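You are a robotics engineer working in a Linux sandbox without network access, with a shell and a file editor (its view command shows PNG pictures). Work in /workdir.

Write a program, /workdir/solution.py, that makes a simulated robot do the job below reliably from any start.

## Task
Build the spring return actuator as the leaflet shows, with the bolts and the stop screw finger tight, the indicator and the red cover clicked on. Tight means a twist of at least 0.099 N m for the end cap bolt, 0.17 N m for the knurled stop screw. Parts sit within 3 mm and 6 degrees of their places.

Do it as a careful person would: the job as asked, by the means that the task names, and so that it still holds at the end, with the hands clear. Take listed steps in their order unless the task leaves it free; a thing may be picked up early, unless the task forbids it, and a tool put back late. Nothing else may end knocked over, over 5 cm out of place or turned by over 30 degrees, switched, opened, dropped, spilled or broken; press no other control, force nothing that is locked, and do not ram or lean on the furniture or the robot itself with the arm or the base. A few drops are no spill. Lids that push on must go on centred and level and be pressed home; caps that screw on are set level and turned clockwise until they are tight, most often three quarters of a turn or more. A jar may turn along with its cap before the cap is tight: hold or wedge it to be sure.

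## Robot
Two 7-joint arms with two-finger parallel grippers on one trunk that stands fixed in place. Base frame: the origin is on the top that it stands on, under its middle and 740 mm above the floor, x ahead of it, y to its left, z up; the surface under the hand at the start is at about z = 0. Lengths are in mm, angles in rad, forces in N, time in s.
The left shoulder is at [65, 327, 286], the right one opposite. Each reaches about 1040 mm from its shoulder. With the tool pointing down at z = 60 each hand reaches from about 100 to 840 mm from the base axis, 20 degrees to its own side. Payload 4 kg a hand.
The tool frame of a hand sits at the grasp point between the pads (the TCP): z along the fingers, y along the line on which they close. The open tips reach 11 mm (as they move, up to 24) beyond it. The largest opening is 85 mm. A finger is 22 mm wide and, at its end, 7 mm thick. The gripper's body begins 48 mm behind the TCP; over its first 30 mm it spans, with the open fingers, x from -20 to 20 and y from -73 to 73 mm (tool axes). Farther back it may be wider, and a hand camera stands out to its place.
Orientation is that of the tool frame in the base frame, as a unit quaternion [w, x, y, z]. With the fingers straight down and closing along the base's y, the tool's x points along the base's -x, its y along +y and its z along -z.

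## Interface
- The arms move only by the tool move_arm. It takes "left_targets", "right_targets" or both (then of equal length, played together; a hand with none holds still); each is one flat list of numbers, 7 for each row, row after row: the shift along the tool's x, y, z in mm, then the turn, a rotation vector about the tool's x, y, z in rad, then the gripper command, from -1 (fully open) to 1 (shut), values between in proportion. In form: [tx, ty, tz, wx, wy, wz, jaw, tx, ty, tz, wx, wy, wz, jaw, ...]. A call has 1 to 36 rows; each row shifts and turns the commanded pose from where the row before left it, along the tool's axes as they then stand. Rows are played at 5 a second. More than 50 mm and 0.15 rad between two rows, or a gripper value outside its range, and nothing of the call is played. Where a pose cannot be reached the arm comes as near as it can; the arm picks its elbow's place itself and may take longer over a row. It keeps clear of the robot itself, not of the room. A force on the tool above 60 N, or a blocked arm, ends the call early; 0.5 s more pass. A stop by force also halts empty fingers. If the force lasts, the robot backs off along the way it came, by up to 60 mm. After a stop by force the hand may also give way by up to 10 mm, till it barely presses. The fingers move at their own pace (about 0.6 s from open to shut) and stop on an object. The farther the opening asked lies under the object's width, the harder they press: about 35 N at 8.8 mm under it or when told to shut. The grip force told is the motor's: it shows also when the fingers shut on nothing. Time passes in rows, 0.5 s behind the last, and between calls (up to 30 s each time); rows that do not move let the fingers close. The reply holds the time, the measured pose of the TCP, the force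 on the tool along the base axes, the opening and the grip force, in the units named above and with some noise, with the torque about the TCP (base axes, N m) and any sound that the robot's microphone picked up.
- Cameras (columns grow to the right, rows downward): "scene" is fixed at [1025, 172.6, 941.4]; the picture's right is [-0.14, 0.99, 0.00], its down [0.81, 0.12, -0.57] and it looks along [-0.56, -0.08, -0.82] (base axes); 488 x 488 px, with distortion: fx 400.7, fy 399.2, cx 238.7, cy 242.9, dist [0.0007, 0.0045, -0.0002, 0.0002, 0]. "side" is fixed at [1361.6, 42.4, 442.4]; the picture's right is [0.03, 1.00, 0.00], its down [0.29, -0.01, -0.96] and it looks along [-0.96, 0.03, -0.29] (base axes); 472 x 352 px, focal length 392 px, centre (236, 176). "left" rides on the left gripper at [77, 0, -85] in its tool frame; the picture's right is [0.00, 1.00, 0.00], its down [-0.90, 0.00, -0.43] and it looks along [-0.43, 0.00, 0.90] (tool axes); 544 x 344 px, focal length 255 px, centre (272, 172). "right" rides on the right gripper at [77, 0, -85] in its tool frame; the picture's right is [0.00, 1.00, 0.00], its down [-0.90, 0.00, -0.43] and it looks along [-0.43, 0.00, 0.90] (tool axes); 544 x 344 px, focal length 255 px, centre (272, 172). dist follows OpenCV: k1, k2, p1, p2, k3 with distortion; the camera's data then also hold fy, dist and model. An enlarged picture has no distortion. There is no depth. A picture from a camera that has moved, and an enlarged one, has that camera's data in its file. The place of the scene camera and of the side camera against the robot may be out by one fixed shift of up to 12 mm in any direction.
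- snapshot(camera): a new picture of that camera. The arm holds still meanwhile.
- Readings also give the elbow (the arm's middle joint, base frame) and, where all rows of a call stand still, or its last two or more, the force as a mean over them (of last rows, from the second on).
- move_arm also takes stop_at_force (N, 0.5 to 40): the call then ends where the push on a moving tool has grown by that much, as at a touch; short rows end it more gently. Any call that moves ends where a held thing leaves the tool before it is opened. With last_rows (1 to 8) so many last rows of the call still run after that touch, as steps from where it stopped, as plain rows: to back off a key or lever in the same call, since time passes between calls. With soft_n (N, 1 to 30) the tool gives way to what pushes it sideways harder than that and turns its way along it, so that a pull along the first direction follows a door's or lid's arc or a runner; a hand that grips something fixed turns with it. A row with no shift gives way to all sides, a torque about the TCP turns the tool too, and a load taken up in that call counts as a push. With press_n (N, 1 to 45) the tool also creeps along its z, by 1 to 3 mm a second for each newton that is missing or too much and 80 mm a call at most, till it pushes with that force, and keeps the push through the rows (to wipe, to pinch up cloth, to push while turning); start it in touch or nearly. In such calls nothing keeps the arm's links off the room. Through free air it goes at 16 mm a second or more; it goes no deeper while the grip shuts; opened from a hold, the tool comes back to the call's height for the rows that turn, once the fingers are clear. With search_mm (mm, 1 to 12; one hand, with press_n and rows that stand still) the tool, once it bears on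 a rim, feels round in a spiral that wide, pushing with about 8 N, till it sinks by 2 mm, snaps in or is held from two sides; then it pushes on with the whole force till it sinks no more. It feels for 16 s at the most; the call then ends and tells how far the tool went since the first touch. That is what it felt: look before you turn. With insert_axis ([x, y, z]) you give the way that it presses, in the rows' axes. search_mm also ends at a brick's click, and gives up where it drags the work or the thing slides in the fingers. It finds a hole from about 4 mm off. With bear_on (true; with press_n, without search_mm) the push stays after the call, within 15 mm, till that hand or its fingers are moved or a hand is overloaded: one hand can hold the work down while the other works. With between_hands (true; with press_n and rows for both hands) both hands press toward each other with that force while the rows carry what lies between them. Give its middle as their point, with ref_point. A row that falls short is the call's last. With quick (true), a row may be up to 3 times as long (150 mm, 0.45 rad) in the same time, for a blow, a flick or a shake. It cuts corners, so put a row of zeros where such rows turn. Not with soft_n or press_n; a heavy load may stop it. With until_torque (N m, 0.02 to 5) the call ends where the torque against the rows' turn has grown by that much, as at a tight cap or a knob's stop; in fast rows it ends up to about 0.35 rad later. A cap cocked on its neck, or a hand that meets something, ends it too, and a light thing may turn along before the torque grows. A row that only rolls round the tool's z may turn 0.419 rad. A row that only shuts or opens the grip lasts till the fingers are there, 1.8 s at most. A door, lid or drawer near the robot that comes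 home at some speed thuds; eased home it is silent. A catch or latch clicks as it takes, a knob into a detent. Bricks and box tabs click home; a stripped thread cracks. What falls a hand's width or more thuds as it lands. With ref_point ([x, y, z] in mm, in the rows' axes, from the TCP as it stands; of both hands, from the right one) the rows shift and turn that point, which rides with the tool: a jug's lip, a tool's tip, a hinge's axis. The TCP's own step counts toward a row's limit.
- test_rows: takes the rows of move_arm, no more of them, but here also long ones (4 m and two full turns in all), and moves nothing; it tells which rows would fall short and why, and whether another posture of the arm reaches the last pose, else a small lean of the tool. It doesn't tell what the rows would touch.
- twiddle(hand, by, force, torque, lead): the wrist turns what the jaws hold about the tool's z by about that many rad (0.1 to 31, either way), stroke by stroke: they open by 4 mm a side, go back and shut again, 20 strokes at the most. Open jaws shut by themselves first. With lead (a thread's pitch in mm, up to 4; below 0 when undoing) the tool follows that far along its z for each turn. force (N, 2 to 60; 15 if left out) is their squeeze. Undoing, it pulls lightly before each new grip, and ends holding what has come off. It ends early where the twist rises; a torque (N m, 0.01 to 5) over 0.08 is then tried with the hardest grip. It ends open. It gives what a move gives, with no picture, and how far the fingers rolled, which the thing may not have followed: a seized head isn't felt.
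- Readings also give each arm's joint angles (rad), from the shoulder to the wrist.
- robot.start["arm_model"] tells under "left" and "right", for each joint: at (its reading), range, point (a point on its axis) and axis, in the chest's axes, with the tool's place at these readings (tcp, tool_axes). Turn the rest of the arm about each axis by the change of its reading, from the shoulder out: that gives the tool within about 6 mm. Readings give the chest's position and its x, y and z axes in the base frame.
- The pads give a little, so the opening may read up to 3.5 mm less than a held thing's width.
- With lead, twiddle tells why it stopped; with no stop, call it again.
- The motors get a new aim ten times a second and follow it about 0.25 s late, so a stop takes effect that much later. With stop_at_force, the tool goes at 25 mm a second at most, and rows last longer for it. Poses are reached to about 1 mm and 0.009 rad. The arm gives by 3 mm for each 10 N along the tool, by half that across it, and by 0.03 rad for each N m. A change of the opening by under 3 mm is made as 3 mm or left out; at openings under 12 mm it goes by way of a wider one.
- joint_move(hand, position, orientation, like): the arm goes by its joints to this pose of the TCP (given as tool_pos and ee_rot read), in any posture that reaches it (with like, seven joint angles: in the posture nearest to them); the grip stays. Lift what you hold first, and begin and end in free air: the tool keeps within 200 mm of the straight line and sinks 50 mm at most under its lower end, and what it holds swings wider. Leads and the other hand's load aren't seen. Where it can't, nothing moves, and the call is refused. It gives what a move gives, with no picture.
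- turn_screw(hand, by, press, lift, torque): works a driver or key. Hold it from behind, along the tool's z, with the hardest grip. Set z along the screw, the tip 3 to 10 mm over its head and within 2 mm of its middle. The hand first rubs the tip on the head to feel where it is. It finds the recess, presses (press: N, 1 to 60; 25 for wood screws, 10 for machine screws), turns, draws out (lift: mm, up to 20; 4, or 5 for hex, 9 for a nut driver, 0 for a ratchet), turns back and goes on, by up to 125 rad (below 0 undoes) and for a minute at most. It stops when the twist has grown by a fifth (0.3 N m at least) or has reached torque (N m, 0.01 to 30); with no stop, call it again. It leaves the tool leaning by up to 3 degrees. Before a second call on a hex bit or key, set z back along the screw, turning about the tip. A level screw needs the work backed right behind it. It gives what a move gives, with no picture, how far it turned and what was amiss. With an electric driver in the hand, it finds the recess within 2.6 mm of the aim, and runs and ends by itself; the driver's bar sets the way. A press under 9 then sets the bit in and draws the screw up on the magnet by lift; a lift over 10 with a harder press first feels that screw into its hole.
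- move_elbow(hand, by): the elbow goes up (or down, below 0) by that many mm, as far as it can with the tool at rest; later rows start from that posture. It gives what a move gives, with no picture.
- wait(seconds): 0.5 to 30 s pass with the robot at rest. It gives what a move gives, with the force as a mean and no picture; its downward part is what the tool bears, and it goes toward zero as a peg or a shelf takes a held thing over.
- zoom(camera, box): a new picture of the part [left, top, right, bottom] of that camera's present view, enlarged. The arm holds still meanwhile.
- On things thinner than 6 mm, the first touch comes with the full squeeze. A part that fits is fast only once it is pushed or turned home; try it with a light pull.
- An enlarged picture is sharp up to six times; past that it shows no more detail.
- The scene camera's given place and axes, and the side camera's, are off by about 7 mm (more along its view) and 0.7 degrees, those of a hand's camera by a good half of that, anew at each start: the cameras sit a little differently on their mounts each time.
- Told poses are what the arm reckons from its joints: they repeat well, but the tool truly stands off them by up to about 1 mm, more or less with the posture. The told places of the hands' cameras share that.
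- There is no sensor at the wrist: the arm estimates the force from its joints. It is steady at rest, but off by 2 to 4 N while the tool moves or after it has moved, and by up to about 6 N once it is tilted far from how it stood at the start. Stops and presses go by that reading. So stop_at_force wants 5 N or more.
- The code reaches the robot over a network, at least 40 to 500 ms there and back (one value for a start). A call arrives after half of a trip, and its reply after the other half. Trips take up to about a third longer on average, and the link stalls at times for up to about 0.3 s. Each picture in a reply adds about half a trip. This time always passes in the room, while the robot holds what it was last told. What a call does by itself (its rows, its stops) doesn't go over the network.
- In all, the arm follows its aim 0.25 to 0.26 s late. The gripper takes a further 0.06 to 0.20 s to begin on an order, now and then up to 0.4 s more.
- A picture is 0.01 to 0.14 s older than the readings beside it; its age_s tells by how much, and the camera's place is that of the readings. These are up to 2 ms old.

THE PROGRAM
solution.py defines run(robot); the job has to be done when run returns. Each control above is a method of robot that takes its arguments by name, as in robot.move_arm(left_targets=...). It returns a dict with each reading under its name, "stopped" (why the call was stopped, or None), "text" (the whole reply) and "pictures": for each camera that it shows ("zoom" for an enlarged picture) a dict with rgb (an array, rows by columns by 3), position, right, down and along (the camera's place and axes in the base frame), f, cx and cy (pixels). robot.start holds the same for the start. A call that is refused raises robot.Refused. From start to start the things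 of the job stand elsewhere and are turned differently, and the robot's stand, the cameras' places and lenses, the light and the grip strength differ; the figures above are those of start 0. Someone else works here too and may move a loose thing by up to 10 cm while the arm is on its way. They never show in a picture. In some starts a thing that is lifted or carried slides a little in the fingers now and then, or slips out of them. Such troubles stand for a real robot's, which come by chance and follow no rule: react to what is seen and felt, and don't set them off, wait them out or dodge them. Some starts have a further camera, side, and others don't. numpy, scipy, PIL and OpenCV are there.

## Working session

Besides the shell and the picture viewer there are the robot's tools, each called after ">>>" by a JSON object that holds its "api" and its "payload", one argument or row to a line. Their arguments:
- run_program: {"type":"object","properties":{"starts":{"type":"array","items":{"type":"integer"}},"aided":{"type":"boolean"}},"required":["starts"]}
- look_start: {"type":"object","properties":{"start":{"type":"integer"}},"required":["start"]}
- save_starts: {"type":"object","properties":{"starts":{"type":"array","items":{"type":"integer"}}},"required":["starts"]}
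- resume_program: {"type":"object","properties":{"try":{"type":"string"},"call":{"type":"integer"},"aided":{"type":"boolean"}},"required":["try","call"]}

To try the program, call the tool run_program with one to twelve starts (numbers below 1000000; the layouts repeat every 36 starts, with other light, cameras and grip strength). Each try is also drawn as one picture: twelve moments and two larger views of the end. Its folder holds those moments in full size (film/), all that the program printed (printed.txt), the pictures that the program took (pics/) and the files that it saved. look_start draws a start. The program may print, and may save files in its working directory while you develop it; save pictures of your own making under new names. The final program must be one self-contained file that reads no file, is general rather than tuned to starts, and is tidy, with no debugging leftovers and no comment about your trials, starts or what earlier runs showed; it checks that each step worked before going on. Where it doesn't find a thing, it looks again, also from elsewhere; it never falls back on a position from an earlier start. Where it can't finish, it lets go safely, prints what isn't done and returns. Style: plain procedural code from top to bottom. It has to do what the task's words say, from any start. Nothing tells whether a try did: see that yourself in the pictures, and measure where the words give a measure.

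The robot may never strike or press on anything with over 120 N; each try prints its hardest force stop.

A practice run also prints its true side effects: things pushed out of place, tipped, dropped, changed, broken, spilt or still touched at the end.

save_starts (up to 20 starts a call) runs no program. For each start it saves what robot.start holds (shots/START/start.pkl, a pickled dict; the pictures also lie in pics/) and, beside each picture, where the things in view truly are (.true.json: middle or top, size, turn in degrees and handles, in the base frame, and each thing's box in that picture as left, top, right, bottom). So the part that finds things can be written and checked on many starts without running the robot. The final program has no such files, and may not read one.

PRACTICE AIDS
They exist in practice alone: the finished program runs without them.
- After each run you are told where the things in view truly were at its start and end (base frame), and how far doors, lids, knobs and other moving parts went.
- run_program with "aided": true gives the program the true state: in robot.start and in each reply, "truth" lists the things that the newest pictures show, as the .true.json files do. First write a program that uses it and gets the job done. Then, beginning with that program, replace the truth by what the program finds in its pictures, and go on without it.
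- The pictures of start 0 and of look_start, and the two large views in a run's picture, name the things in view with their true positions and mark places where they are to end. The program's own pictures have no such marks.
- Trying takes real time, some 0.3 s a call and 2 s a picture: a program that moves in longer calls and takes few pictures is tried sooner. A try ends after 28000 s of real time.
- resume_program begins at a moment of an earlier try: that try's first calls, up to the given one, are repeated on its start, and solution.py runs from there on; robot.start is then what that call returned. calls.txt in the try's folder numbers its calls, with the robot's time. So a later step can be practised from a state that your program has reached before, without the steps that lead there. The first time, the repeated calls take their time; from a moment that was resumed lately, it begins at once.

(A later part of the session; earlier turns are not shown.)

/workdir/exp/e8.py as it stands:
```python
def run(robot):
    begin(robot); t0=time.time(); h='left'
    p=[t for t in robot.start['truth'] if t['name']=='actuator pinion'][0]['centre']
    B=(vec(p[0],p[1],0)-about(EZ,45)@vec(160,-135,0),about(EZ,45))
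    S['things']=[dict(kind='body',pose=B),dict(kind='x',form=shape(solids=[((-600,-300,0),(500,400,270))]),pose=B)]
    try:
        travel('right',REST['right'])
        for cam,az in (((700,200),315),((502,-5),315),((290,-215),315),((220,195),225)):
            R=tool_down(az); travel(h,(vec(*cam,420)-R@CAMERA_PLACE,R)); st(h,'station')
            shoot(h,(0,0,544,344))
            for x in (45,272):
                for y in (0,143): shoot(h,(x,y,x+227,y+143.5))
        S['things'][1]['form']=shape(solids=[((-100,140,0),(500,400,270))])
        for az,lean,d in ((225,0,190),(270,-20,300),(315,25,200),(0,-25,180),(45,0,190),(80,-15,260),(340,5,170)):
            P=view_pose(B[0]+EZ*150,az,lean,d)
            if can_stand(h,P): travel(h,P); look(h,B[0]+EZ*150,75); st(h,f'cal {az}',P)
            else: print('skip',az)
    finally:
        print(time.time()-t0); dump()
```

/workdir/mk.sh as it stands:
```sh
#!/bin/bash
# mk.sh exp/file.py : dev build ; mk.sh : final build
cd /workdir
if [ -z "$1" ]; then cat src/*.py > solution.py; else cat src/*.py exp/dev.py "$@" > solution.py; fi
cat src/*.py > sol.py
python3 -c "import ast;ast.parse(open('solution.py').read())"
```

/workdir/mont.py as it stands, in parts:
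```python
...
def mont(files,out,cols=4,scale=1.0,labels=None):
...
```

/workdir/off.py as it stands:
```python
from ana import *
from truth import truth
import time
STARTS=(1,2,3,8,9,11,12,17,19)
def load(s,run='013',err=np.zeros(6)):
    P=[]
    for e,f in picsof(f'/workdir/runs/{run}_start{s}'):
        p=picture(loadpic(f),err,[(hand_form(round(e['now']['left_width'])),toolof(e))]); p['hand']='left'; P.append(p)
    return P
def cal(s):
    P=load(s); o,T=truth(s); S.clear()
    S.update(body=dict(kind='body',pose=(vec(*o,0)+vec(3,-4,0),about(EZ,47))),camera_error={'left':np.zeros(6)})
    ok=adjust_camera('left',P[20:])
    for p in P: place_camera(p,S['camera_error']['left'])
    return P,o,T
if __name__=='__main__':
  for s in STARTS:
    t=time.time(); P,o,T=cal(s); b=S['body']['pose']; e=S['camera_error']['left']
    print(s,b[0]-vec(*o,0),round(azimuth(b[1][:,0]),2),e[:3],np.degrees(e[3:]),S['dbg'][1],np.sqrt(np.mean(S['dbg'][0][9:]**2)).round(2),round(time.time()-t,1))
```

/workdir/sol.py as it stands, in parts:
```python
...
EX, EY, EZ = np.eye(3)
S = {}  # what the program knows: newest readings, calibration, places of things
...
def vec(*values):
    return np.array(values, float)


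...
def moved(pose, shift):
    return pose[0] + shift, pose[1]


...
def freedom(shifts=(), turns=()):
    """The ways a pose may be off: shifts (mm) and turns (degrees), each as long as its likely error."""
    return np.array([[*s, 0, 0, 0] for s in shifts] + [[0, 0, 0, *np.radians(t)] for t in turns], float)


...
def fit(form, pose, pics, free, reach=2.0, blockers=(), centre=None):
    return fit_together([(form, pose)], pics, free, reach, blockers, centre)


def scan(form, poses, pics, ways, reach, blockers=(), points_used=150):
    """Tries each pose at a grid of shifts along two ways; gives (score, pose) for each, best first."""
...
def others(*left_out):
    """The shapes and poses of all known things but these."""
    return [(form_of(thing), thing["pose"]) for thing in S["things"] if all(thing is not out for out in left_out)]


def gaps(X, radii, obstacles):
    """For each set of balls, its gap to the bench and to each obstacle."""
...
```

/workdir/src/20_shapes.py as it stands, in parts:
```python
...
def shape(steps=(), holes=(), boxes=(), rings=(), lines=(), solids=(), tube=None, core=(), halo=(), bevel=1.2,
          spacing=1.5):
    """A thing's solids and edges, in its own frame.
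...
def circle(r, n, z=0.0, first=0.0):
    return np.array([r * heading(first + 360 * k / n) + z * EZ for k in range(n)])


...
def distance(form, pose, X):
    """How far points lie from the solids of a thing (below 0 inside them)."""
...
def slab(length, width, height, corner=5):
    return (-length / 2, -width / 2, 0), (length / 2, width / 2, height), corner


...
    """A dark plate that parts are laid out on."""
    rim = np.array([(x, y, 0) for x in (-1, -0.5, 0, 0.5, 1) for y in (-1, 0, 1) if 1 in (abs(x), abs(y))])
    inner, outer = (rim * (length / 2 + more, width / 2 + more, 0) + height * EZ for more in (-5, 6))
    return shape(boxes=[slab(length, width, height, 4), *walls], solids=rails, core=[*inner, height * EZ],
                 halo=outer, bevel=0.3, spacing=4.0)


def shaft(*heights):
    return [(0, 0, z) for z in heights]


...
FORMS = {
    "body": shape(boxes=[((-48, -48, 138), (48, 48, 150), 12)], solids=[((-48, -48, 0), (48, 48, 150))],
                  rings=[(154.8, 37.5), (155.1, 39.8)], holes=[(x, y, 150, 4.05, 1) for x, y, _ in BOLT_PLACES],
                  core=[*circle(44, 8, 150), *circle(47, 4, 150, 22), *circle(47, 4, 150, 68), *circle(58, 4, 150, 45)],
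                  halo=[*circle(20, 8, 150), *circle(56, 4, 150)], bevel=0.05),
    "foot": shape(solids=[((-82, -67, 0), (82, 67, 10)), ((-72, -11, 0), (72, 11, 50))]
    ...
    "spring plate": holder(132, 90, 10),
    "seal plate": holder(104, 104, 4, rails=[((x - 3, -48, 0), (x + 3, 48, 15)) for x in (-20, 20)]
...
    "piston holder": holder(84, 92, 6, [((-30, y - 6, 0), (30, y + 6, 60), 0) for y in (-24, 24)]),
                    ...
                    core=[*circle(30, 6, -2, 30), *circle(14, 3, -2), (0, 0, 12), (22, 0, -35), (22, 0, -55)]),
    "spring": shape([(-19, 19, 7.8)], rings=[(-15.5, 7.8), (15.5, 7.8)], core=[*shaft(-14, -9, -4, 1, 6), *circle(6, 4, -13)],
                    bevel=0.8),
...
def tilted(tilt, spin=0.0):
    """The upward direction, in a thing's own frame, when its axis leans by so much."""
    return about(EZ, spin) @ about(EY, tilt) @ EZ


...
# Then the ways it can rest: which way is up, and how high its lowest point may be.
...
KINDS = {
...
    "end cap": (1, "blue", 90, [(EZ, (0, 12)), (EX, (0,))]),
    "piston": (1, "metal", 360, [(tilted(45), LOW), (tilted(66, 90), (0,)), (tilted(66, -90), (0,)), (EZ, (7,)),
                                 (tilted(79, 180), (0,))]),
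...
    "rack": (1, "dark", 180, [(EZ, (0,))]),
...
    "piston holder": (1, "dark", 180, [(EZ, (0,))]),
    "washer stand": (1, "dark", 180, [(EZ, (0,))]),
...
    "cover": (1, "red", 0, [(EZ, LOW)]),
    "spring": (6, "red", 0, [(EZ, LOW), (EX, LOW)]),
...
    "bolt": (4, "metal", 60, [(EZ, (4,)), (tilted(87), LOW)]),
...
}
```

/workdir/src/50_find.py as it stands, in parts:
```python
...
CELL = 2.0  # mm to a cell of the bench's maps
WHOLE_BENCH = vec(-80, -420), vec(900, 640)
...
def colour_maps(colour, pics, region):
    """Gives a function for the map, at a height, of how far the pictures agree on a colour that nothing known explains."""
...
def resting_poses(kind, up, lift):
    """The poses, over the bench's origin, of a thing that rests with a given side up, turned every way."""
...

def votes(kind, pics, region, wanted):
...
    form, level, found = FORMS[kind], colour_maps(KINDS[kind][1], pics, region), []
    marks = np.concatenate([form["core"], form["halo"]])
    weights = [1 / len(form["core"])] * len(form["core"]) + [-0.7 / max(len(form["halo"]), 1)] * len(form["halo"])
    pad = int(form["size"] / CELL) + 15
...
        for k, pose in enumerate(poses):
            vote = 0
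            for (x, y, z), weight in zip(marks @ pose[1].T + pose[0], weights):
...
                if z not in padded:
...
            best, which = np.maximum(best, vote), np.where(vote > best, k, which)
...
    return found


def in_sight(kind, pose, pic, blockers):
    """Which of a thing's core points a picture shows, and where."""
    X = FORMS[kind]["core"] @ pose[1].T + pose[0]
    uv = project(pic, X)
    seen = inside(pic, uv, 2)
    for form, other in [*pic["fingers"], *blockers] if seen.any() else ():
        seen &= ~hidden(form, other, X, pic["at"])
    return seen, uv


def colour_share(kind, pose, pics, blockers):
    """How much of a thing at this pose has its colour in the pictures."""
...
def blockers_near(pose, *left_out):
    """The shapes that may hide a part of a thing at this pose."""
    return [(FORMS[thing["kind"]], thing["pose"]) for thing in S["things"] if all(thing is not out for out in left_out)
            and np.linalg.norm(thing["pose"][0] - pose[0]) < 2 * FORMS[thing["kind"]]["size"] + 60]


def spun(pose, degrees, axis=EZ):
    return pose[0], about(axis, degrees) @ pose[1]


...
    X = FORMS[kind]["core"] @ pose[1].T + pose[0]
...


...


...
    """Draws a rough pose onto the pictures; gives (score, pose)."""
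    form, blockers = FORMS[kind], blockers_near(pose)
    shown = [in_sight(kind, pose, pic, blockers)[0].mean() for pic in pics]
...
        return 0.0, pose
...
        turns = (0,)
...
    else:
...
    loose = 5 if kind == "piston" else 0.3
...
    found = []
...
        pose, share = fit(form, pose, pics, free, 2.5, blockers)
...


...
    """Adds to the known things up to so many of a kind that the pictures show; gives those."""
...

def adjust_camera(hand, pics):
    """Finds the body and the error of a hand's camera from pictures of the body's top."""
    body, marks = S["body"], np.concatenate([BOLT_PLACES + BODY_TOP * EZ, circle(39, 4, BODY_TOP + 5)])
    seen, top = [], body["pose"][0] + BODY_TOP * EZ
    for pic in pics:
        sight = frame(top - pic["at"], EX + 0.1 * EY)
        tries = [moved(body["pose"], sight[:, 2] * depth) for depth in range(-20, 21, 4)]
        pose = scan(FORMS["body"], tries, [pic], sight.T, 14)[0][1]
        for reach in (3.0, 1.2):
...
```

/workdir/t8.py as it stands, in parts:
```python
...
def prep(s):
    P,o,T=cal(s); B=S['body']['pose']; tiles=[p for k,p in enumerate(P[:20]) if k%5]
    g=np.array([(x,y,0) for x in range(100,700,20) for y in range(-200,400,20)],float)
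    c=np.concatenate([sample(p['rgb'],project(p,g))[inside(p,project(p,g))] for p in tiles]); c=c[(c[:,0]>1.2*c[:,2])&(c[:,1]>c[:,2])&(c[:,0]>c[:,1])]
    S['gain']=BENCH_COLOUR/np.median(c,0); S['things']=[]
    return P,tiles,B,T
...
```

```bash
cd /workdir && python3 - <<'E'
p='/workdir/src/20_shapes.py'; s=open(p).read()
s=s.replace('tilted(32, 90), (2,)','tilted(58, 90), (0,)')
s=s.replace('''def holder(length, width, height, walls=(), holes=(), corner=4):''','''def holder(length, width, height, walls=(), rails=()):''')
s=s.replace('''shape(boxes=[slab(length, width, height, corner), *walls], holes=holes, core=[*inner, height * EZ],
                 halo=outer, bevel=0.3, spacing=4.0)''','''shape(boxes=[slab(length, width, height, 4), *walls], solids=rails, core=[*inner, height * EZ],
                 halo=outer, bevel=0.3, spacing=4.0)''')
s=s.replace('''holder(104, 104, 4, [((x - 3, -48, 0), (x + 3, 48, 15), 0) for x in (-20, 20)]),''','''holder(104, 104, 4, rails=[((x - 3, -48, 0), (x + 3, 48, 15)) for x in (-20, 20)]
                         + [((-48, y - 3, 0), (48, y + 3, 15)) for y in (-20, 20)]),''')
s=s.replace('''core=shaft(-14, -10, -6, -2, 2, 6, 10),''','''core=[*shaft(-14, -9, -4, 1, 6), *circle(6, 4, -13)],''')
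a=s.index('KINDS = {')
s=s[:a]+'''KINDS = {
    "body": (1, "metal", 90, [(EZ, (0,))]),
    "leaflet": (1, "white", 360, [(tilted(58, 90), (0,))]),
    "end cap": (1, "blue", 90, [(EZ, (0, 12)), (EX, (0,))]),
    "piston": (1, "metal", 360, [(tilted(45), LOW), (tilted(66, 90), (0,)), (tilted(66, -90), (0,)), (EZ, (7,)),
                                 (tilted(79, 180), (0,))]),
    "tray": (1, "dark", 180, [(EZ, (0,))]),
    "rack": (1, "dark", 180, [(EZ, (0,))]),
    "spring plate": (1, "dark", 180, [(EZ, (0,))]),
    "seal plate": (1, "dark", 90, [(EZ, (0,))]),
    "piston holder": (1, "dark", 180, [(EZ, (0,))]),
    "washer stand": (1, "dark", 180, [(EZ, (0,))]),
    "pinion": (1, "metal", 0, [(EX, LOW)]),
    "indicator": (1, "yellow", 180, [(EX, LOW), (EZ, LOW), (-EZ, LOW)]),
    "bush": (1, "white", 0, [(EX, LOW), (EZ, LOW), (-EZ, LOW)]),
    "collar": (1, "brass", 0, [(EX, LOW), (EZ, LOW)]),
    "seal": (1, "orange", 0, [(EZ, (15, 6, 0))]),
    "cover": (1, "red", 0, [(EZ, LOW)]),
    "spring": (6, "red", 0, [(EZ, LOW), (EX, LOW)]),
    "washer": (1, "copper", 0, [(EZ, (14, 6, 0))]),
    "bolt": (4, "metal", 60, [(EZ, (4,)), (tilted(87), LOW)]),
    "stop screw": (1, "metal", 0, [(EX, LOW), (-EZ, LOW)]),
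}
'''
s=s.replace('LOW = (0, 8)','LOW = (0, 6)')
open(p,'w').write(s)
p='/workdir/src/50_find.py'; s=open(p).read()
a=s.index('def votes('); b=s.index('def in_sight(')
s=s[:a]+'''def votes(kind, pics, region, wanted):
    """The likeliest poses of a kind of thing by its colour alone, a few for each way in which it can rest."""
    form, level, found = FORMS[kind], colour_maps(KINDS[kind][1], pics, region), []
    marks = np.concatenate([form["core"], form["halo"]])
    weights = [1 / len(form["core"])] * len(form["core"]) + [-0.7 / max(len(form["halo"]), 1)] * len(form["halo"])
    pad = int(form["size"] / CELL) + 15
    for up, lift in [(up, lift) for up, lifts in KINDS[kind][3] for lift in lifts]:
        poses, padded, best, which = resting_poses(kind, up, lift), {}, np.float32(-1), 0
        for k, pose in enumerate(poses):
            vote = 0
            for (x, y, z), weight in zip(marks @ pose[1].T + pose[0], weights):
                z, column, row = 3 * round(z / 3), pad + round(x / CELL), pad + round(y / CELL)
                if z not in padded:
                    padded[z] = np.pad(level(z) - 1 / 3, pad)
                vote = vote + weight * padded[z][row:row - 2 * pad, column:column - 2 * pad]
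            best, which = np.maximum(best, vote), np.where(vote > best, k, which)
        smooth = cv2.GaussianBlur(best, (0, 0), 1.5)
        rows, columns = np.nonzero((smooth == ndimage.maximum_filter(smooth, 9)) & (best > 0.02))
        peaks = [(smooth[row, column], moved(poses[which[row, column]], vec(*region[0], 0) + CELL * vec(column, row, 0)))
                 for row, column in zip(rows, columns)]
        peaks = (pose for _, pose in sorted(peaks, key=lambda peak: -peak[0]) if not overlaps(kind, pose))
        found += itertools.islice(peaks, wanted)
    return found


'''+s[b:]
a=s.index('def examine('); b=s.index('def adjust_camera(')
s=s[:a]+'''def overlaps(kind, pose):
    """Whether a thing at this pose would stand where a known one does."""
    X = FORMS[kind]["core"] @ pose[1].T + pose[0]
    if KINDS[kind][1] == "dark":
        X[:, 2] = S["bench"] + 2
    return any((distance(FORMS[thing["kind"]], thing["pose"], X) < 0.5).mean() > 0.2 for thing in S["things"])


def hovers(kind, pose):
    """How far a thing at this pose is from anything that could bear it."""
    X = np.concatenate([FORMS[kind]["skin"], FORMS[kind]["corners"]]) @ pose[1].T + pose[0]
    return gaps(X, np.zeros(len(X)), others()).min()


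def examine(kind, pose, pics, slack):
    """Draws a rough pose onto the pictures; gives (score, pose)."""
    form, blockers = FORMS[kind], blockers_near(pose)
    shown = [in_sight(kind, pose, pic, blockers)[0].mean() for pic in pics]
    pics = [pics[k] for k in sorted(range(len(pics)), key=lambda k: -shown[k] * pics[k]["f"] ** 0.2)[:6] if shown[k] > 0.2]
    if not pics or colour_share(kind, pose, pics, blockers) < 0.15:
        return 0.0, pose
    if KINDS[kind][2] == 0 and abs(pose[1][2, 2]) > 0.99:
        turns = (0,)
    elif form["size"] < 45:
        turns = range(0, 360, 15)
    else:
        turns = (-2.5, 0, 2.5) if form["size"] > 100 else [k + side for k in (-14, -7, 0, 7, 14) for side in (0, 90, 180, 270)]
    rough = scan(form, [spun(pose, turn_by) for turn_by in turns], pics[:3], (EX, EY), slack, blockers, 80)
    loose = 5 if kind == "piston" else 0.3
    free = freedom([3 * EX, 3 * EY, (3 if kind in ("piston", "body") else 0.3) * EZ], [loose * EX, loose * EY, 4 * EZ])
    found = []
    for _, pose in rough[:2]:
        pose, share = fit(form, pose, pics, free, 2.5, blockers)
        share *= min(1.0, colour_share(kind, pose, pics, blockers) / 0.5)
        found.append((share * (0.6 if kind != "piston" and hovers(kind, pose) > 3 else 1), pose))
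    return max(found, key=lambda entry: entry[0])


def detect(kind, pics, wanted, region=WHOLE_BENCH, slack=6.0):
    """Adds to the known things up to so many of a kind that the pictures show; gives those."""
    added, seen = [], [examine(kind, pose, pics, slack) for pose in votes(kind, pics, region, wanted + 2)]
    for score, pose in sorted(seen, key=lambda entry: -entry[0]):
        ok = not overlaps(kind, pose)
        S.setdefault("dbg2", []).append((kind, score, pose, ok))
        if score > 0.25 and len(added) < wanted and ok:
            added.append({"kind": kind, "pose": pose, "score": score})
            S["things"].append(added[-1])
    return added


'''+s[b:]
open(p,'w').write(s)
E
./mk.sh exp/e8.py; sed -i "s/add=detect(kind,tiles if kind not in('body','leaflet') else P\[:20:5\],n)/add=detect(kind,P[:20] if kind not in('body','leaflet') else P[:20:5],n)/" t8.py; (python3 t8.py 2 9 1 3 > v/o1.txt &  python3 t8.py 8 11 12 17 19 > v/o2.txt; wait); cat v/o1.txt v/o2.txt
```

```text
START 2 [1.22 1.25 1.27]
body           0.4s [0.76 [1, -1, 0] T0 y0] | next [0.28, 0.24]
leaflet        0.8s [0.78 [251, 200, 129] T58 y0] | next []
end cap        4.1s [0.66 [-183, 131, 0] T0 y169] | next [0.2, 0.05]
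piston         9.5s [0.62 [-131, -88, 76] T6 y48] | next [0.16, 0.16]
tray           0.7s [0.73 [241, -136, 0] T0 y-0] | next []
rack           0.8s [0.76 [241, 56, 0] T0 y-0] | next [0.31]
spring plate   1.0s [0.79 [-298, -112, 0] T0 y-0] | next []
seal plate     1.0s [0.78 [-299, 20, 0] T0 y180] | next [0.42, 0.4]
piston holder  1.3s [0.60 [-164, -121, 0] T0 y0] | next []
washer stand   0.9s [0.50 [202, -17, 0] T0 y0] | next [0.49]
pinion         2.8s  | next [0.17, 0.14]
indicator      3.6s [0.66 [325, -134, 25] T90 y91] | next [0.21, 0.12]
bush           3.6s [0.55 [219, -128, 23] T90 y91] | next [0.2, 0.2]
collar         1.7s [0.54 [272, -134, 21] T90 y91] | next []
seal           0.6s [0.87 [-299, 18, 17] T0 y-45] | next []
cover          0.8s [0.75 [261, -7, 0] T0 y-45] | next [0.21, 0.15]
spring         7.8s [0.68 [-421, -169, 19] T0 y-45] [0.68 [-83, 153, 19] T0 y-45] [0.67 [-391, -44, 19] T0 y-45] [0.58 [-112, -246, 19] T0 y-45] [0.54 [65, -75, 19] T0 y-45] [0.49 [-41, -159, 19] T0 y-45] | next []
washer         0.7s [0.78 [201, -17, 16] T0 y-45] | next []
bolt           5.9s [0.53 [196, 55, 54] T0 y61] [0.37 [112, 304, 6] T87 y12] [0.32 [166, -161, 12] T87 y98] [0.26 [44, 169, 6] T87 y-92] | next [0.22, 0.11]
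stop screw     3.2s  | next [0.18, 0.17]
START 9 [0.95 0.92 0.93]
body           0.4s [0.76 [0, 0, 0] T0 y-0] | next [0.19, 0.14]
leaflet        0.8s [0.81 [217, 227, 129] T58 y6] | next []
end cap        3.9s  | next [0.19, 0.15]
piston         9.9s [0.65 [64, -151, 37] T45 y143] | next [0.14, 0.14]
tray           0.8s [0.82 [239, -135, 0] T0 y0] | next []
rack           0.8s [0.80 [240, 56, 0] T0 y-0] | next [0.36, 0.26]
spring plate   1.0s [0.63 [-300, -111, 0] T0 y-0] | next []
seal plate     1.1s [0.68 [-301, 21, 0] T0 y-90] | next [0.41, 0.24]
piston holder  0.9s [0.68 [-166, -119, 0] T0 y-0] | next [0.55, 0.53]
washer stand   0.8s [0.45 [200, -16, 0] T0 y180] | next [0.43]
pinion         2.7s [0.50 [160, -135, 19] T90 y90] | next [0.19, 0.11]
indicator      2.6s [0.37 [323, -134, 25] T90 y90] | next []
bush           4.6s [0.44 [217, -129, 23] T90 y89] | next [0.15, 0.11]
collar         1.7s [0.54 [270, -135, 21] T90 y89] | next [0.07]
seal           0.6s [0.96 [-301, 20, 17] T0 y-46] | next []
cover          0.7s [0.74 [413, -32, 0] T0 y-46] | next [0.21, 0.2]
spring         8.0s [0.75 [-191, 130, 19] T0 y-46] [0.75 [-463, -7, 19] T0 y-46] [0.66 [30, -238, 19] T0 y-46] [0.61 [-284, -191, 19] T0 y-46] [0.58 [-66, -131, 19] T0 y-46] [0.44 [-94, -92, 8] T90 y178] | next []
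washer         0.6s [0.78 [199, -18, 16] T0 y-46] | next []
bolt           6.0s [0.51 [285, 55, 54] T0 y-122] [0.48 [239, 55, 54] T0 y67] [0.29 [107, -13, 6] T87 y-67] | next [0.22, 0.22]
stop screw     2.9s  | next [0.18, 0.15]
START 1 [1.09 1.1  1.12]
body           0.6s [0.83 [0, 0, 0] T0 y-0] | next [0.09]
leaflet        0.7s  | next [0.12, 0.1]
end cap        4.6s  | next [0.21, 0.18]
piston         6.9s [0.72 [53, -149, 36] T44 y142] | next [0.18, 0.16]
tray           0.8s [0.85 [240, -135, -1] T0 y0] | next []
rack           0.8s [0.83 [240, 55, 0] T0 y-0] | next [0.27, 0.13]
spring plate   1.0s [0.77 [-300, -110, 0] T0 y180] | next [0.46]
seal plate     1.0s [0.81 [-300, 20, 0] T0 y-90] | next []
piston holder  1.0s [0.72 [-165, -121, 0] T0 y-180] | next [0.0]
washer stand   1.1s [0.54 [200, -17, 0] T0 y0] | next [0.07]
pinion         2.8s [0.46 [160, -135, 19] T90 y90] | next [0.19, 0.19]
indicator      4.1s [0.57 [324, -135, 25] T90 y91] | next [0.14, 0.08]
bush           4.4s [0.52 [218, -129, 23] T90 y89] | next [0.13, 0.11]
collar         1.8s [0.55 [270, -135, 21] T90 y92] | next []
seal           0.6s [0.96 [-300, 19, 17] T0 y-46] | next [0.53]
cover          0.6s [0.79 [425, -88, 0] T0 y-46] | next [0.27, 0.19]
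spring         7.3s [0.81 [-144, 36, 19] T0 y-46] [0.80 [-130, -29, 19] T0 y-46] [0.79 [-208, 121, 19] T0 y-46] [0.74 [-80, -226, 19] T0 y-45] [0.74 [-116, -246, 19] T0 y-46] [0.64 [-234, -164, 19] T0 y-46] | next []
washer         0.7s [0.89 [200, -17, 15] T0 y-46] | next []
bolt           5.3s [0.47 [240, 55, 54] T0 y-118] [0.46 [286, 55, 54] T0 y60] [0.42 [194, 55, 54] T0 y-120] [0.42 [148, 55, 54] T0 y179] | next [0.35, 0.33]
stop screw     2.9s [0.50 [240, -196, 17] T90 y57] | next [0.21, 0.15]
START 3 [1.12 1.1  1.06]
body           0.5s [0.86 [0, -1, -1] T0 y0] | next [0.17]
leaflet        0.8s [0.81 [279, 230, 129] T58 y-6] | next []
end cap        4.4s [0.74 [-143, -21, -1] T0 y90] | next [0.22, 0.09]
piston         9.8s [0.72 [-55, 197, 35] T44 y18] | next [0.25, 0.15]
tray           0.7s [0.81 [240, -135, 0] T0 y-0] | next []
rack           0.8s [0.79 [240, 55, 0] T0 y0] | next [0.31]
spring plate   1.0s [0.88 [-299, -111, 0] T0 y0] | next []
seal plate     1.1s [0.89 [-300, 19, 0] T0 y180] | next []
piston holder  1.5s [0.68 [-165, -121, 0] T0 y-180] | next []
washer stand   1.0s [0.60 [201, -17, 0] T0 y0] | next [0.46]
pinion         3.4s [0.51 [160, -135, 19] T90 y90] | next [0.18, 0.12]
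indicator      5.9s [0.61 [324, -135, 25] T90 y90] | next [0.21, 0.18]
bush           8.7s [0.55 [218, -129, 23] T90 y91] | next [0.25, 0.24]
collar         2.3s [0.55 [271, -135, 21] T90 y90] | next []
seal           0.9s [0.98 [-300, 18, 17] T0 y-46] | next []
cover          1.4s [0.72 [54, -127, 0] T0 y-46] | next [0.17, 0.17]
spring        12.4s [0.72 [-287, -199, 19] T0 y-46] [0.69 [62, -192, 19] T0 y-46] [0.67 [-161, -118, 25] T0 y-46] [0.65 [-219, -52, 19] T0 y-46] [0.63 [-1, -137, 19] T0 y-46] [0.35 [-71, -76, 25] T0 y-46] | next [0.04, 0.03]
washer         1.1s [0.81 [200, -17, 15] T0 y-46] | next []
bolt           7.4s [0.46 [240, 54, 54] T0 y-121] [0.44 [148, 54, 54] T0 y62] [0.43 [385, -249, 6] T87 y-82] [0.34 [129, 350, 6] T87 y1] | next [0.26, 0.24]
stop screw     5.2s [0.30 [81, 278, 11] T90 y167] | next [0.24, 0.17]
START 8 [1.06 1.05 1.03]
body           0.4s [0.79 [0, 0, -1] T0 y0] | next [0.17, 0.15]
leaflet        0.8s [0.83 [246, 219, 129] T58 y-18] | next [0.23]
end cap        4.2s [0.68 [-4, -199, 0] T0 y-23] | next [0.11, 0.03]
piston         7.7s [0.63 [-495, -7, 38] T45 y-65] | next [0.14, 0.13]
tray           0.7s [0.82 [241, -135, 0] T0 y-0] | next []
rack           0.8s [0.81 [241, 55, 0] T0 y0] | next [0.3, 0.24]
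spring plate   1.1s [0.71 [-299, -111, 0] T0 y-0] | next []
seal plate     1.1s [0.81 [-300, 20, 0] T0 y-90] | next [0.31, 0.27]
piston holder  1.5s [0.66 [-163, -121, 0] T0 y-180] | next []
washer stand   0.9s [0.60 [201, -17, 0] T0 y180] | next [0.55, 0.15]
pinion         2.4s [0.50 [161, -135, 19] T90 y90] | next [0.18, 0.11]
indicator      3.9s [0.66 [325, -135, 25] T90 y89] | next [0.21, 0.13]
bush           3.6s [0.57 [219, -129, 23] T90 y90] | next [0.19, 0.19]
collar         1.6s [0.60 [271, -135, 21] T90 y89] | next []
seal           0.7s [0.98 [-299, 19, 17] T0 y-45] | next []
cover          0.8s [0.81 [392, 7, 0] T0 y-45] | next [0.26, 0.19]
spring         8.2s [0.80 [-171, 49, 19] T0 y-45] [0.73 [-167, -15, 19] T0 y-45] [0.71 [-249, -211, 19] T0 y-45] [0.67 [-59, -101, 19] T0 y-45] [0.66 [-258, 116, 19] T0 y-45] [0.52 [-171, -113, 25] T0 y-45] | next []
washer         0.6s [0.84 [201, -17, 15] T0 y-45] | next []
bolt           4.6s [0.50 [195, 55, 54] T0 y-59] | next [0.24, 0.23]
stop screw     2.9s  | next [0.2, 0.17]
START 11 [0.92 0.89 0.86]
body           0.5s [0.79 [0, 0, 0] T0 y-0] | next [0.19, 0.13]
leaflet        0.8s [0.84 [332, 227, 129] T58 y5] | next []
end cap        4.6s  | next [0.19, 0.19]
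piston         9.5s [0.63 [-179, 22, 36] T45 y-69] | next [0.14, 0.14]
tray           0.8s [0.79 [240, -135, 0] T0 y-0] | next []
rack           0.8s [0.80 [240, 56, 0] T0 y-0] | next [0.32, 0.23]
spring plate   1.0s [0.77 [-300, -111, 0] T0 y180] | next []
seal plate     1.1s [0.71 [-300, 21, 0] T0 y-90] | next [0.48, 0.37]
piston holder  1.4s [0.67 [-165, -119, 0] T0 y-0] | next [0.34]
washer stand   0.9s [0.52 [200, -17, 0] T0 y-180] | next [0.27, 0.15]
pinion         2.8s [0.45 [160, -135, 19] T90 y90] | next [0.16, 0.09]
indicator      2.9s [0.47 [324, -135, 25] T90 y87] | next []
bush           5.2s [0.43 [217, -129, 23] T90 y89] | next [0.17, 0.09]
collar         1.7s [0.55 [270, -135, 21] T90 y88] | next [0.1]
seal           0.6s [0.98 [-300, 20, 17] T0 y-46] | next []
cover          0.8s [0.64 [113, -144, 0] T0 y-46] | next [0.27, 0.26]
spring         8.1s [0.77 [-415, -22, 19] T0 y-46] [0.75 [-161, 95, 19] T0 y-46] [0.72 [-206, 182, 19] T0 y-46] [0.67 [-65, -134, 19] T0 y-46] [0.65 [6, -106, 19] T0 y-46] [0.63 [-322, -200, 19] T0 y-46] | next []
washer         0.6s [0.82 [199, -17, 15] T0 y-46] | next []
bolt           5.0s [0.26 [143, 318, 6] T87 y10] [0.26 [127, 227, 6] T87 y97] | next [0.23, 0.19]
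stop screw     3.5s  | next [0.12, 0.11]
START 12 [0.91 0.89 0.9 ]
body           0.4s [0.73 [1, -1, -1] T0 y0] | next [0.29, 0.17]
leaflet        0.8s [0.86 [228, 226, 129] T58 y-8] | next []
end cap        3.7s [0.29 [-56, -120, 0] T0 y1] | next [0.19]
piston         7.7s [0.69 [-218, -185, 39] T66 y-67] | next [0.14, 0.13]
tray           0.8s [0.82 [241, -135, 0] T0 y-0] | next []
rack           0.8s [0.79 [241, 55, 0] T0 y-0] | next [0.31]
spring plate   1.0s [0.74 [-299, -111, 0] T0 y-180] | next []
seal plate     1.0s [0.71 [-299, 19, 0] T0 y-90] | next [0.36]
piston holder  1.6s [0.59 [-164, -122, 0] T0 y-179] | next []
washer stand   0.9s [0.55 [202, -17, 0] T0 y-179] | next [0.3]
pinion         2.2s  | next [0.11, 0.1]
indicator      2.5s [0.52 [326, -134, 25] T90 y89] | next [0.1]
bush           4.3s [0.46 [219, -129, 23] T90 y89] | next [0.17, 0.17]
collar         1.8s [0.48 [271, -134, 21] T90 y91] | next []
seal           0.6s [0.98 [-299, 18, 17] T0 y-45] | next []
cover          0.7s [0.75 [79, -121, 0] T0 y-45] | next [0.25, 0.2]
spring         8.2s [0.76 [-275, -224, 19] T0 y-45] [0.69 [-409, 6, 19] T0 y-45] [0.62 [-208, 89, 19] T0 y-45] [0.61 [-250, -51, 19] T0 y-45] [0.57 [-147, -39, 19] T0 y-45] [0.43 [27, 79, 19] T0 y-45] | next [0.24, 0.09]
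washer         0.6s [0.76 [201, -17, 16] T0 y-45] | next []
bolt           4.6s [0.36 [168, -174, 12] T87 y77] [0.27 [418, -162, 6] T87 y116] | next [0.2, 0.19]
stop screw     2.7s  | next [0.19, 0.16]
START 17 [1.08 1.01 0.91]
body           0.5s [0.39 [0, 0, -1] T0 y16] | next [0.23, 0.2]
leaflet        0.8s [0.77 [291, 231, 129] T58 y2] | next []
end cap        3.7s [0.29 [43, -125, 0] T0 y-16] | next [0.11, 0.01]
piston         7.9s  | next [0.18, 0.15]
tray           0.9s [0.80 [242, -135, 0] T0 y-0] | next []
rack           0.7s [0.73 [242, 55, 0] T0 y0] | next [0.3, 0.17]
spring plate   0.9s [0.67 [-299, -110, 0] T0 y180] | next [0.39]
seal plate     1.0s [0.78 [-299, 19, 0] T0 y-90] | next []
piston holder  1.3s [0.56 [-163, -121, 0] T0 y-180] | next [0.09]
washer stand   1.0s [0.46 [202, -17, 0] T0 y-0] | next [0.18, 0.13]
pinion         2.7s [0.40 [162, -136, 19] T90 y90] | next [0.15, 0.14]
indicator      4.0s [0.47 [326, -134, 25] T90 y89] | next [0.11]
bush           4.0s [0.39 [219, -129, 23] T90 y91] | next [0.12, 0.12]
collar         1.9s [0.42 [271, -135, 21] T90 y87] | next []
seal           0.9s [0.74 [-298, 19, 17] T0 y-46] | next [0.58]
cover          0.9s [0.68 [474, -28, 0] T0 y-46] | next [0.26, 0.23]
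spring        12.9s [0.72 [-164, -2, 19] T0 y-46] [0.69 [-225, -209, 19] T0 y-46] [0.68 [-140, 70, 19] T0 y-46] [0.55 [-340, -240, 19] T0 y-46] [0.51 [-151, 170, 19] T0 y-46] [0.48 [-100, -163, 8] T90 y179] | next []
washer         1.3s [0.70 [201, -17, 15] T0 y-46] | next []
bolt           8.7s [0.39 [195, 55, 54] T0 y-54] [0.37 [149, 55, 54] T0 y122] [0.29 [-14, 137, 6] T87 y126] [0.25 [-21, 162, 6] T87 y-61] | next [0.17, 0.16]
stop screw     5.5s  | next [0.16, 0.1]
START 19 [1.3  1.27 1.23]
body           0.5s [0.85 [-1, 0, 0] T0 y0] | next [0.16, 0.15]
leaflet        0.9s [0.74 [354, 187, 129] T58 y-6] | next []
end cap        5.5s [0.76 [-169, 43, 0] T0 y-95] | next [0.11, 0.05]
piston        13.6s  | next [0.18, 0.17]
tray           0.9s [0.80 [240, -134, 0] T0 y0] | next []
rack           0.8s [0.80 [240, 55, 0] T0 y0] | next [0.3, 0.15]
spring plate   1.0s [0.73 [-300, -110, 0] T0 y-0] | next []
seal plate     1.0s [0.86 [-301, 20, 0] T0 y-180] | next [0.3]
piston holder  1.5s [0.70 [-165, -120, 0] T0 y-180] | next []
washer stand   1.0s [0.63 [158, 148, 0] T0 y87] | next [0.56, 0.1]
pinion         3.4s [0.44 [160, -135, 19] T90 y90] | next [0.14, 0.14]
indicator      4.1s [0.60 [324, -134, 25] T90 y89] | next [0.25]
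bush           5.7s [0.53 [217, -129, 23] T90 y89] | next [0.13, 0.12]
collar         2.4s [0.51 [270, -135, 21] T90 y90] | next []
seal           0.8s [0.94 [-302, 17, 17] T0 y-45] | next []
cover          1.0s [0.74 [28, 143, 0] T0 y-45] | next [0.17, 0.15]
spring         9.3s [0.76 [-447, -82, 19] T0 y-45] [0.73 [-323, -196, 19] T0 y-45] [0.72 [-83, -137, 19] T0 y-45] [0.72 [-14, -173, 19] T0 y-46] [0.70 [-171, 126, 19] T0 y-45] [0.65 [-110, 125, 19] T0 y-45] | next []
washer         0.9s [0.50 [200, -17, 15] T0 y-45] | next [0.36, 0.25]
bolt           7.8s [0.31 [153, 268, 6] T87 y87] [0.26 [44, -153, 6] T87 y128] | next [0.18, 0.17]
stop screw     4.6s [0.26 [246, 292, 11] T90 y-165] | next [0.24, 0.17]
```

```bash
cd /workdir && cat > t9.py <<'E'
from t8 import *
ims=[]
for s in (11,19):
    P,tiles,B,T=prep(s); S['things']=[S['body'],dict(kind='foot',pose=B)]
    detect('leaflet',P[:20:5],1)
    lv=colour_maps('metal',P[:20],WHOLE_BENCH)
    for z in (12,58): ims.append(Image.fromarray((np.clip(lv(z),0,1)*255).astype(np.uint8)[::-1]).resize((735,795)))
mont(ims,'v/a.png',2,1.0)
E
python3 t9.py
```

```text
Traceback (most recent call last):
  File "/workdir/t9.py", line 8, in <module>
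    mont(ims,'v/a.png',2,1.0)
    ~~~~^^^^^^^^^^^^^^^^^^^^^
  File "/workdir/mont.py", line 11, in mont
    d=ImageDraw.Draw(j); d.rectangle((0,0,6*len(l)+4,12),fill=(0,0,0)); d.text((2,0),l,fill=(255,255,0))
                         ~~~~~~~~~~~^^^^^^^^^^^^^^^^^^^^^^^^^^^^^^^^^^
TypeError: color must be int or single-element tuple
```

View /workdir/v/a.png

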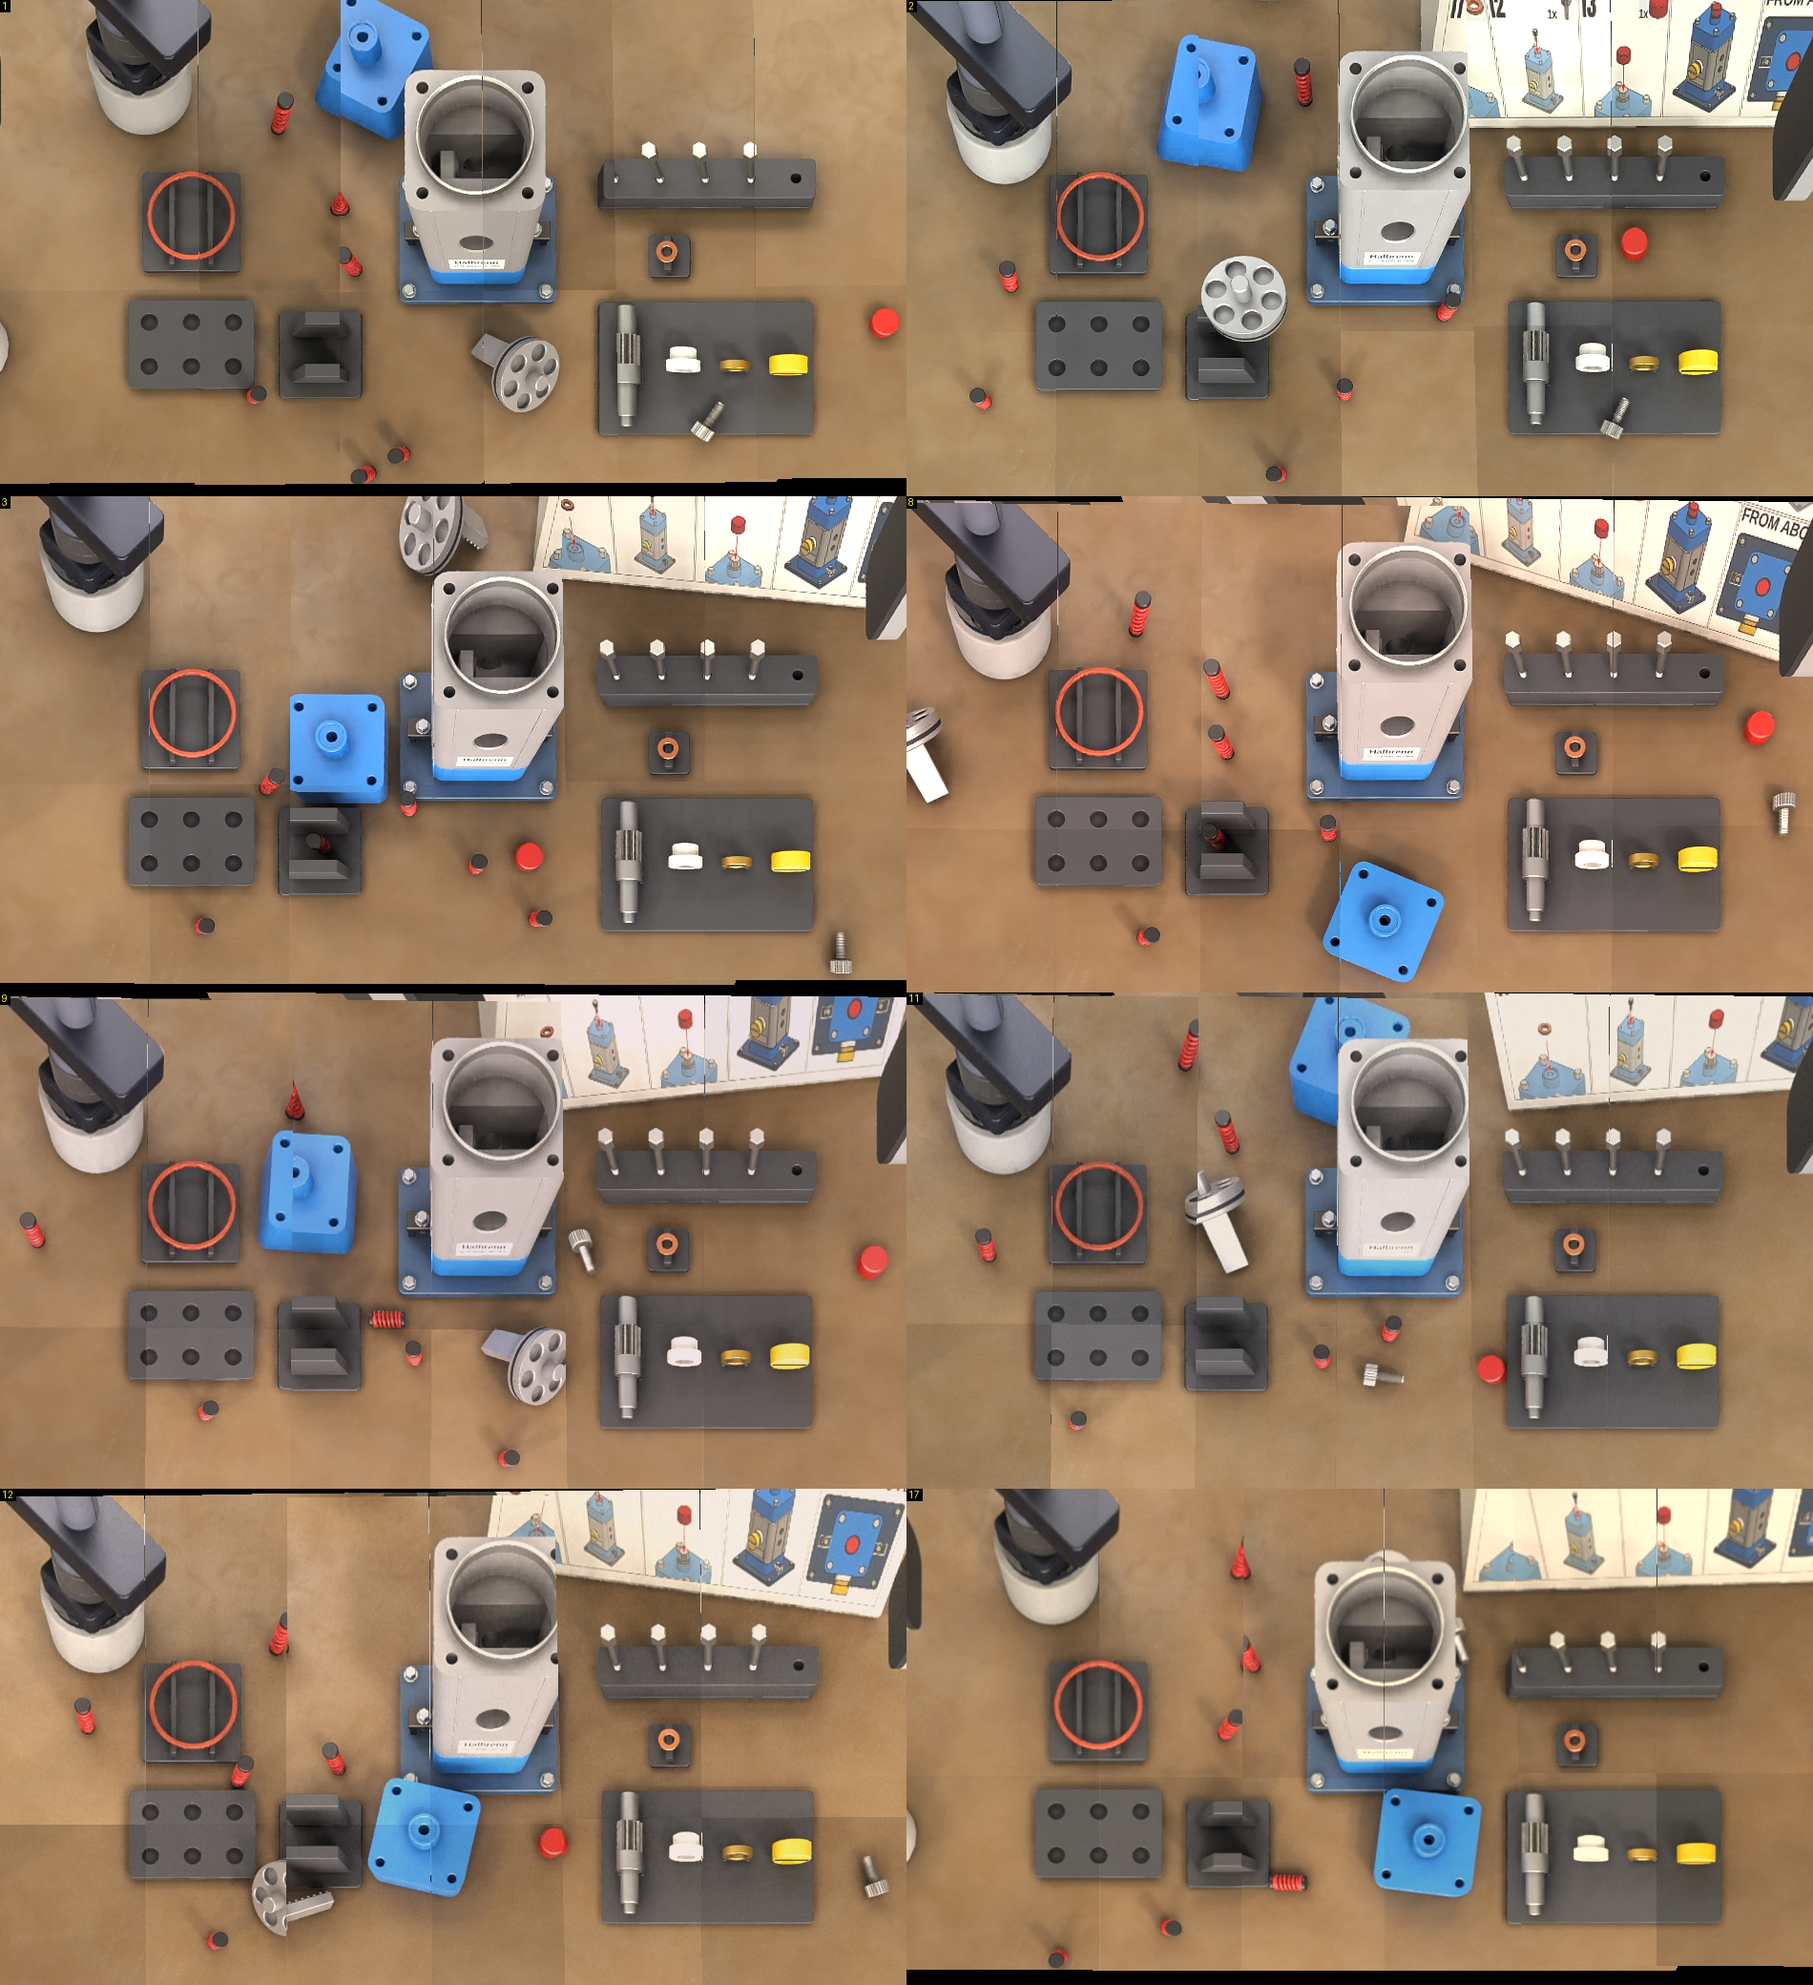

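```bash
cd /workdir && sed -i 's/\[::-1\]).resize((735,795)))/[::-1]).convert("RGB").resize((588,636)))/' t9.py && rm v/a.png && python3 t9.py && echo ok
```

```text
ok
```

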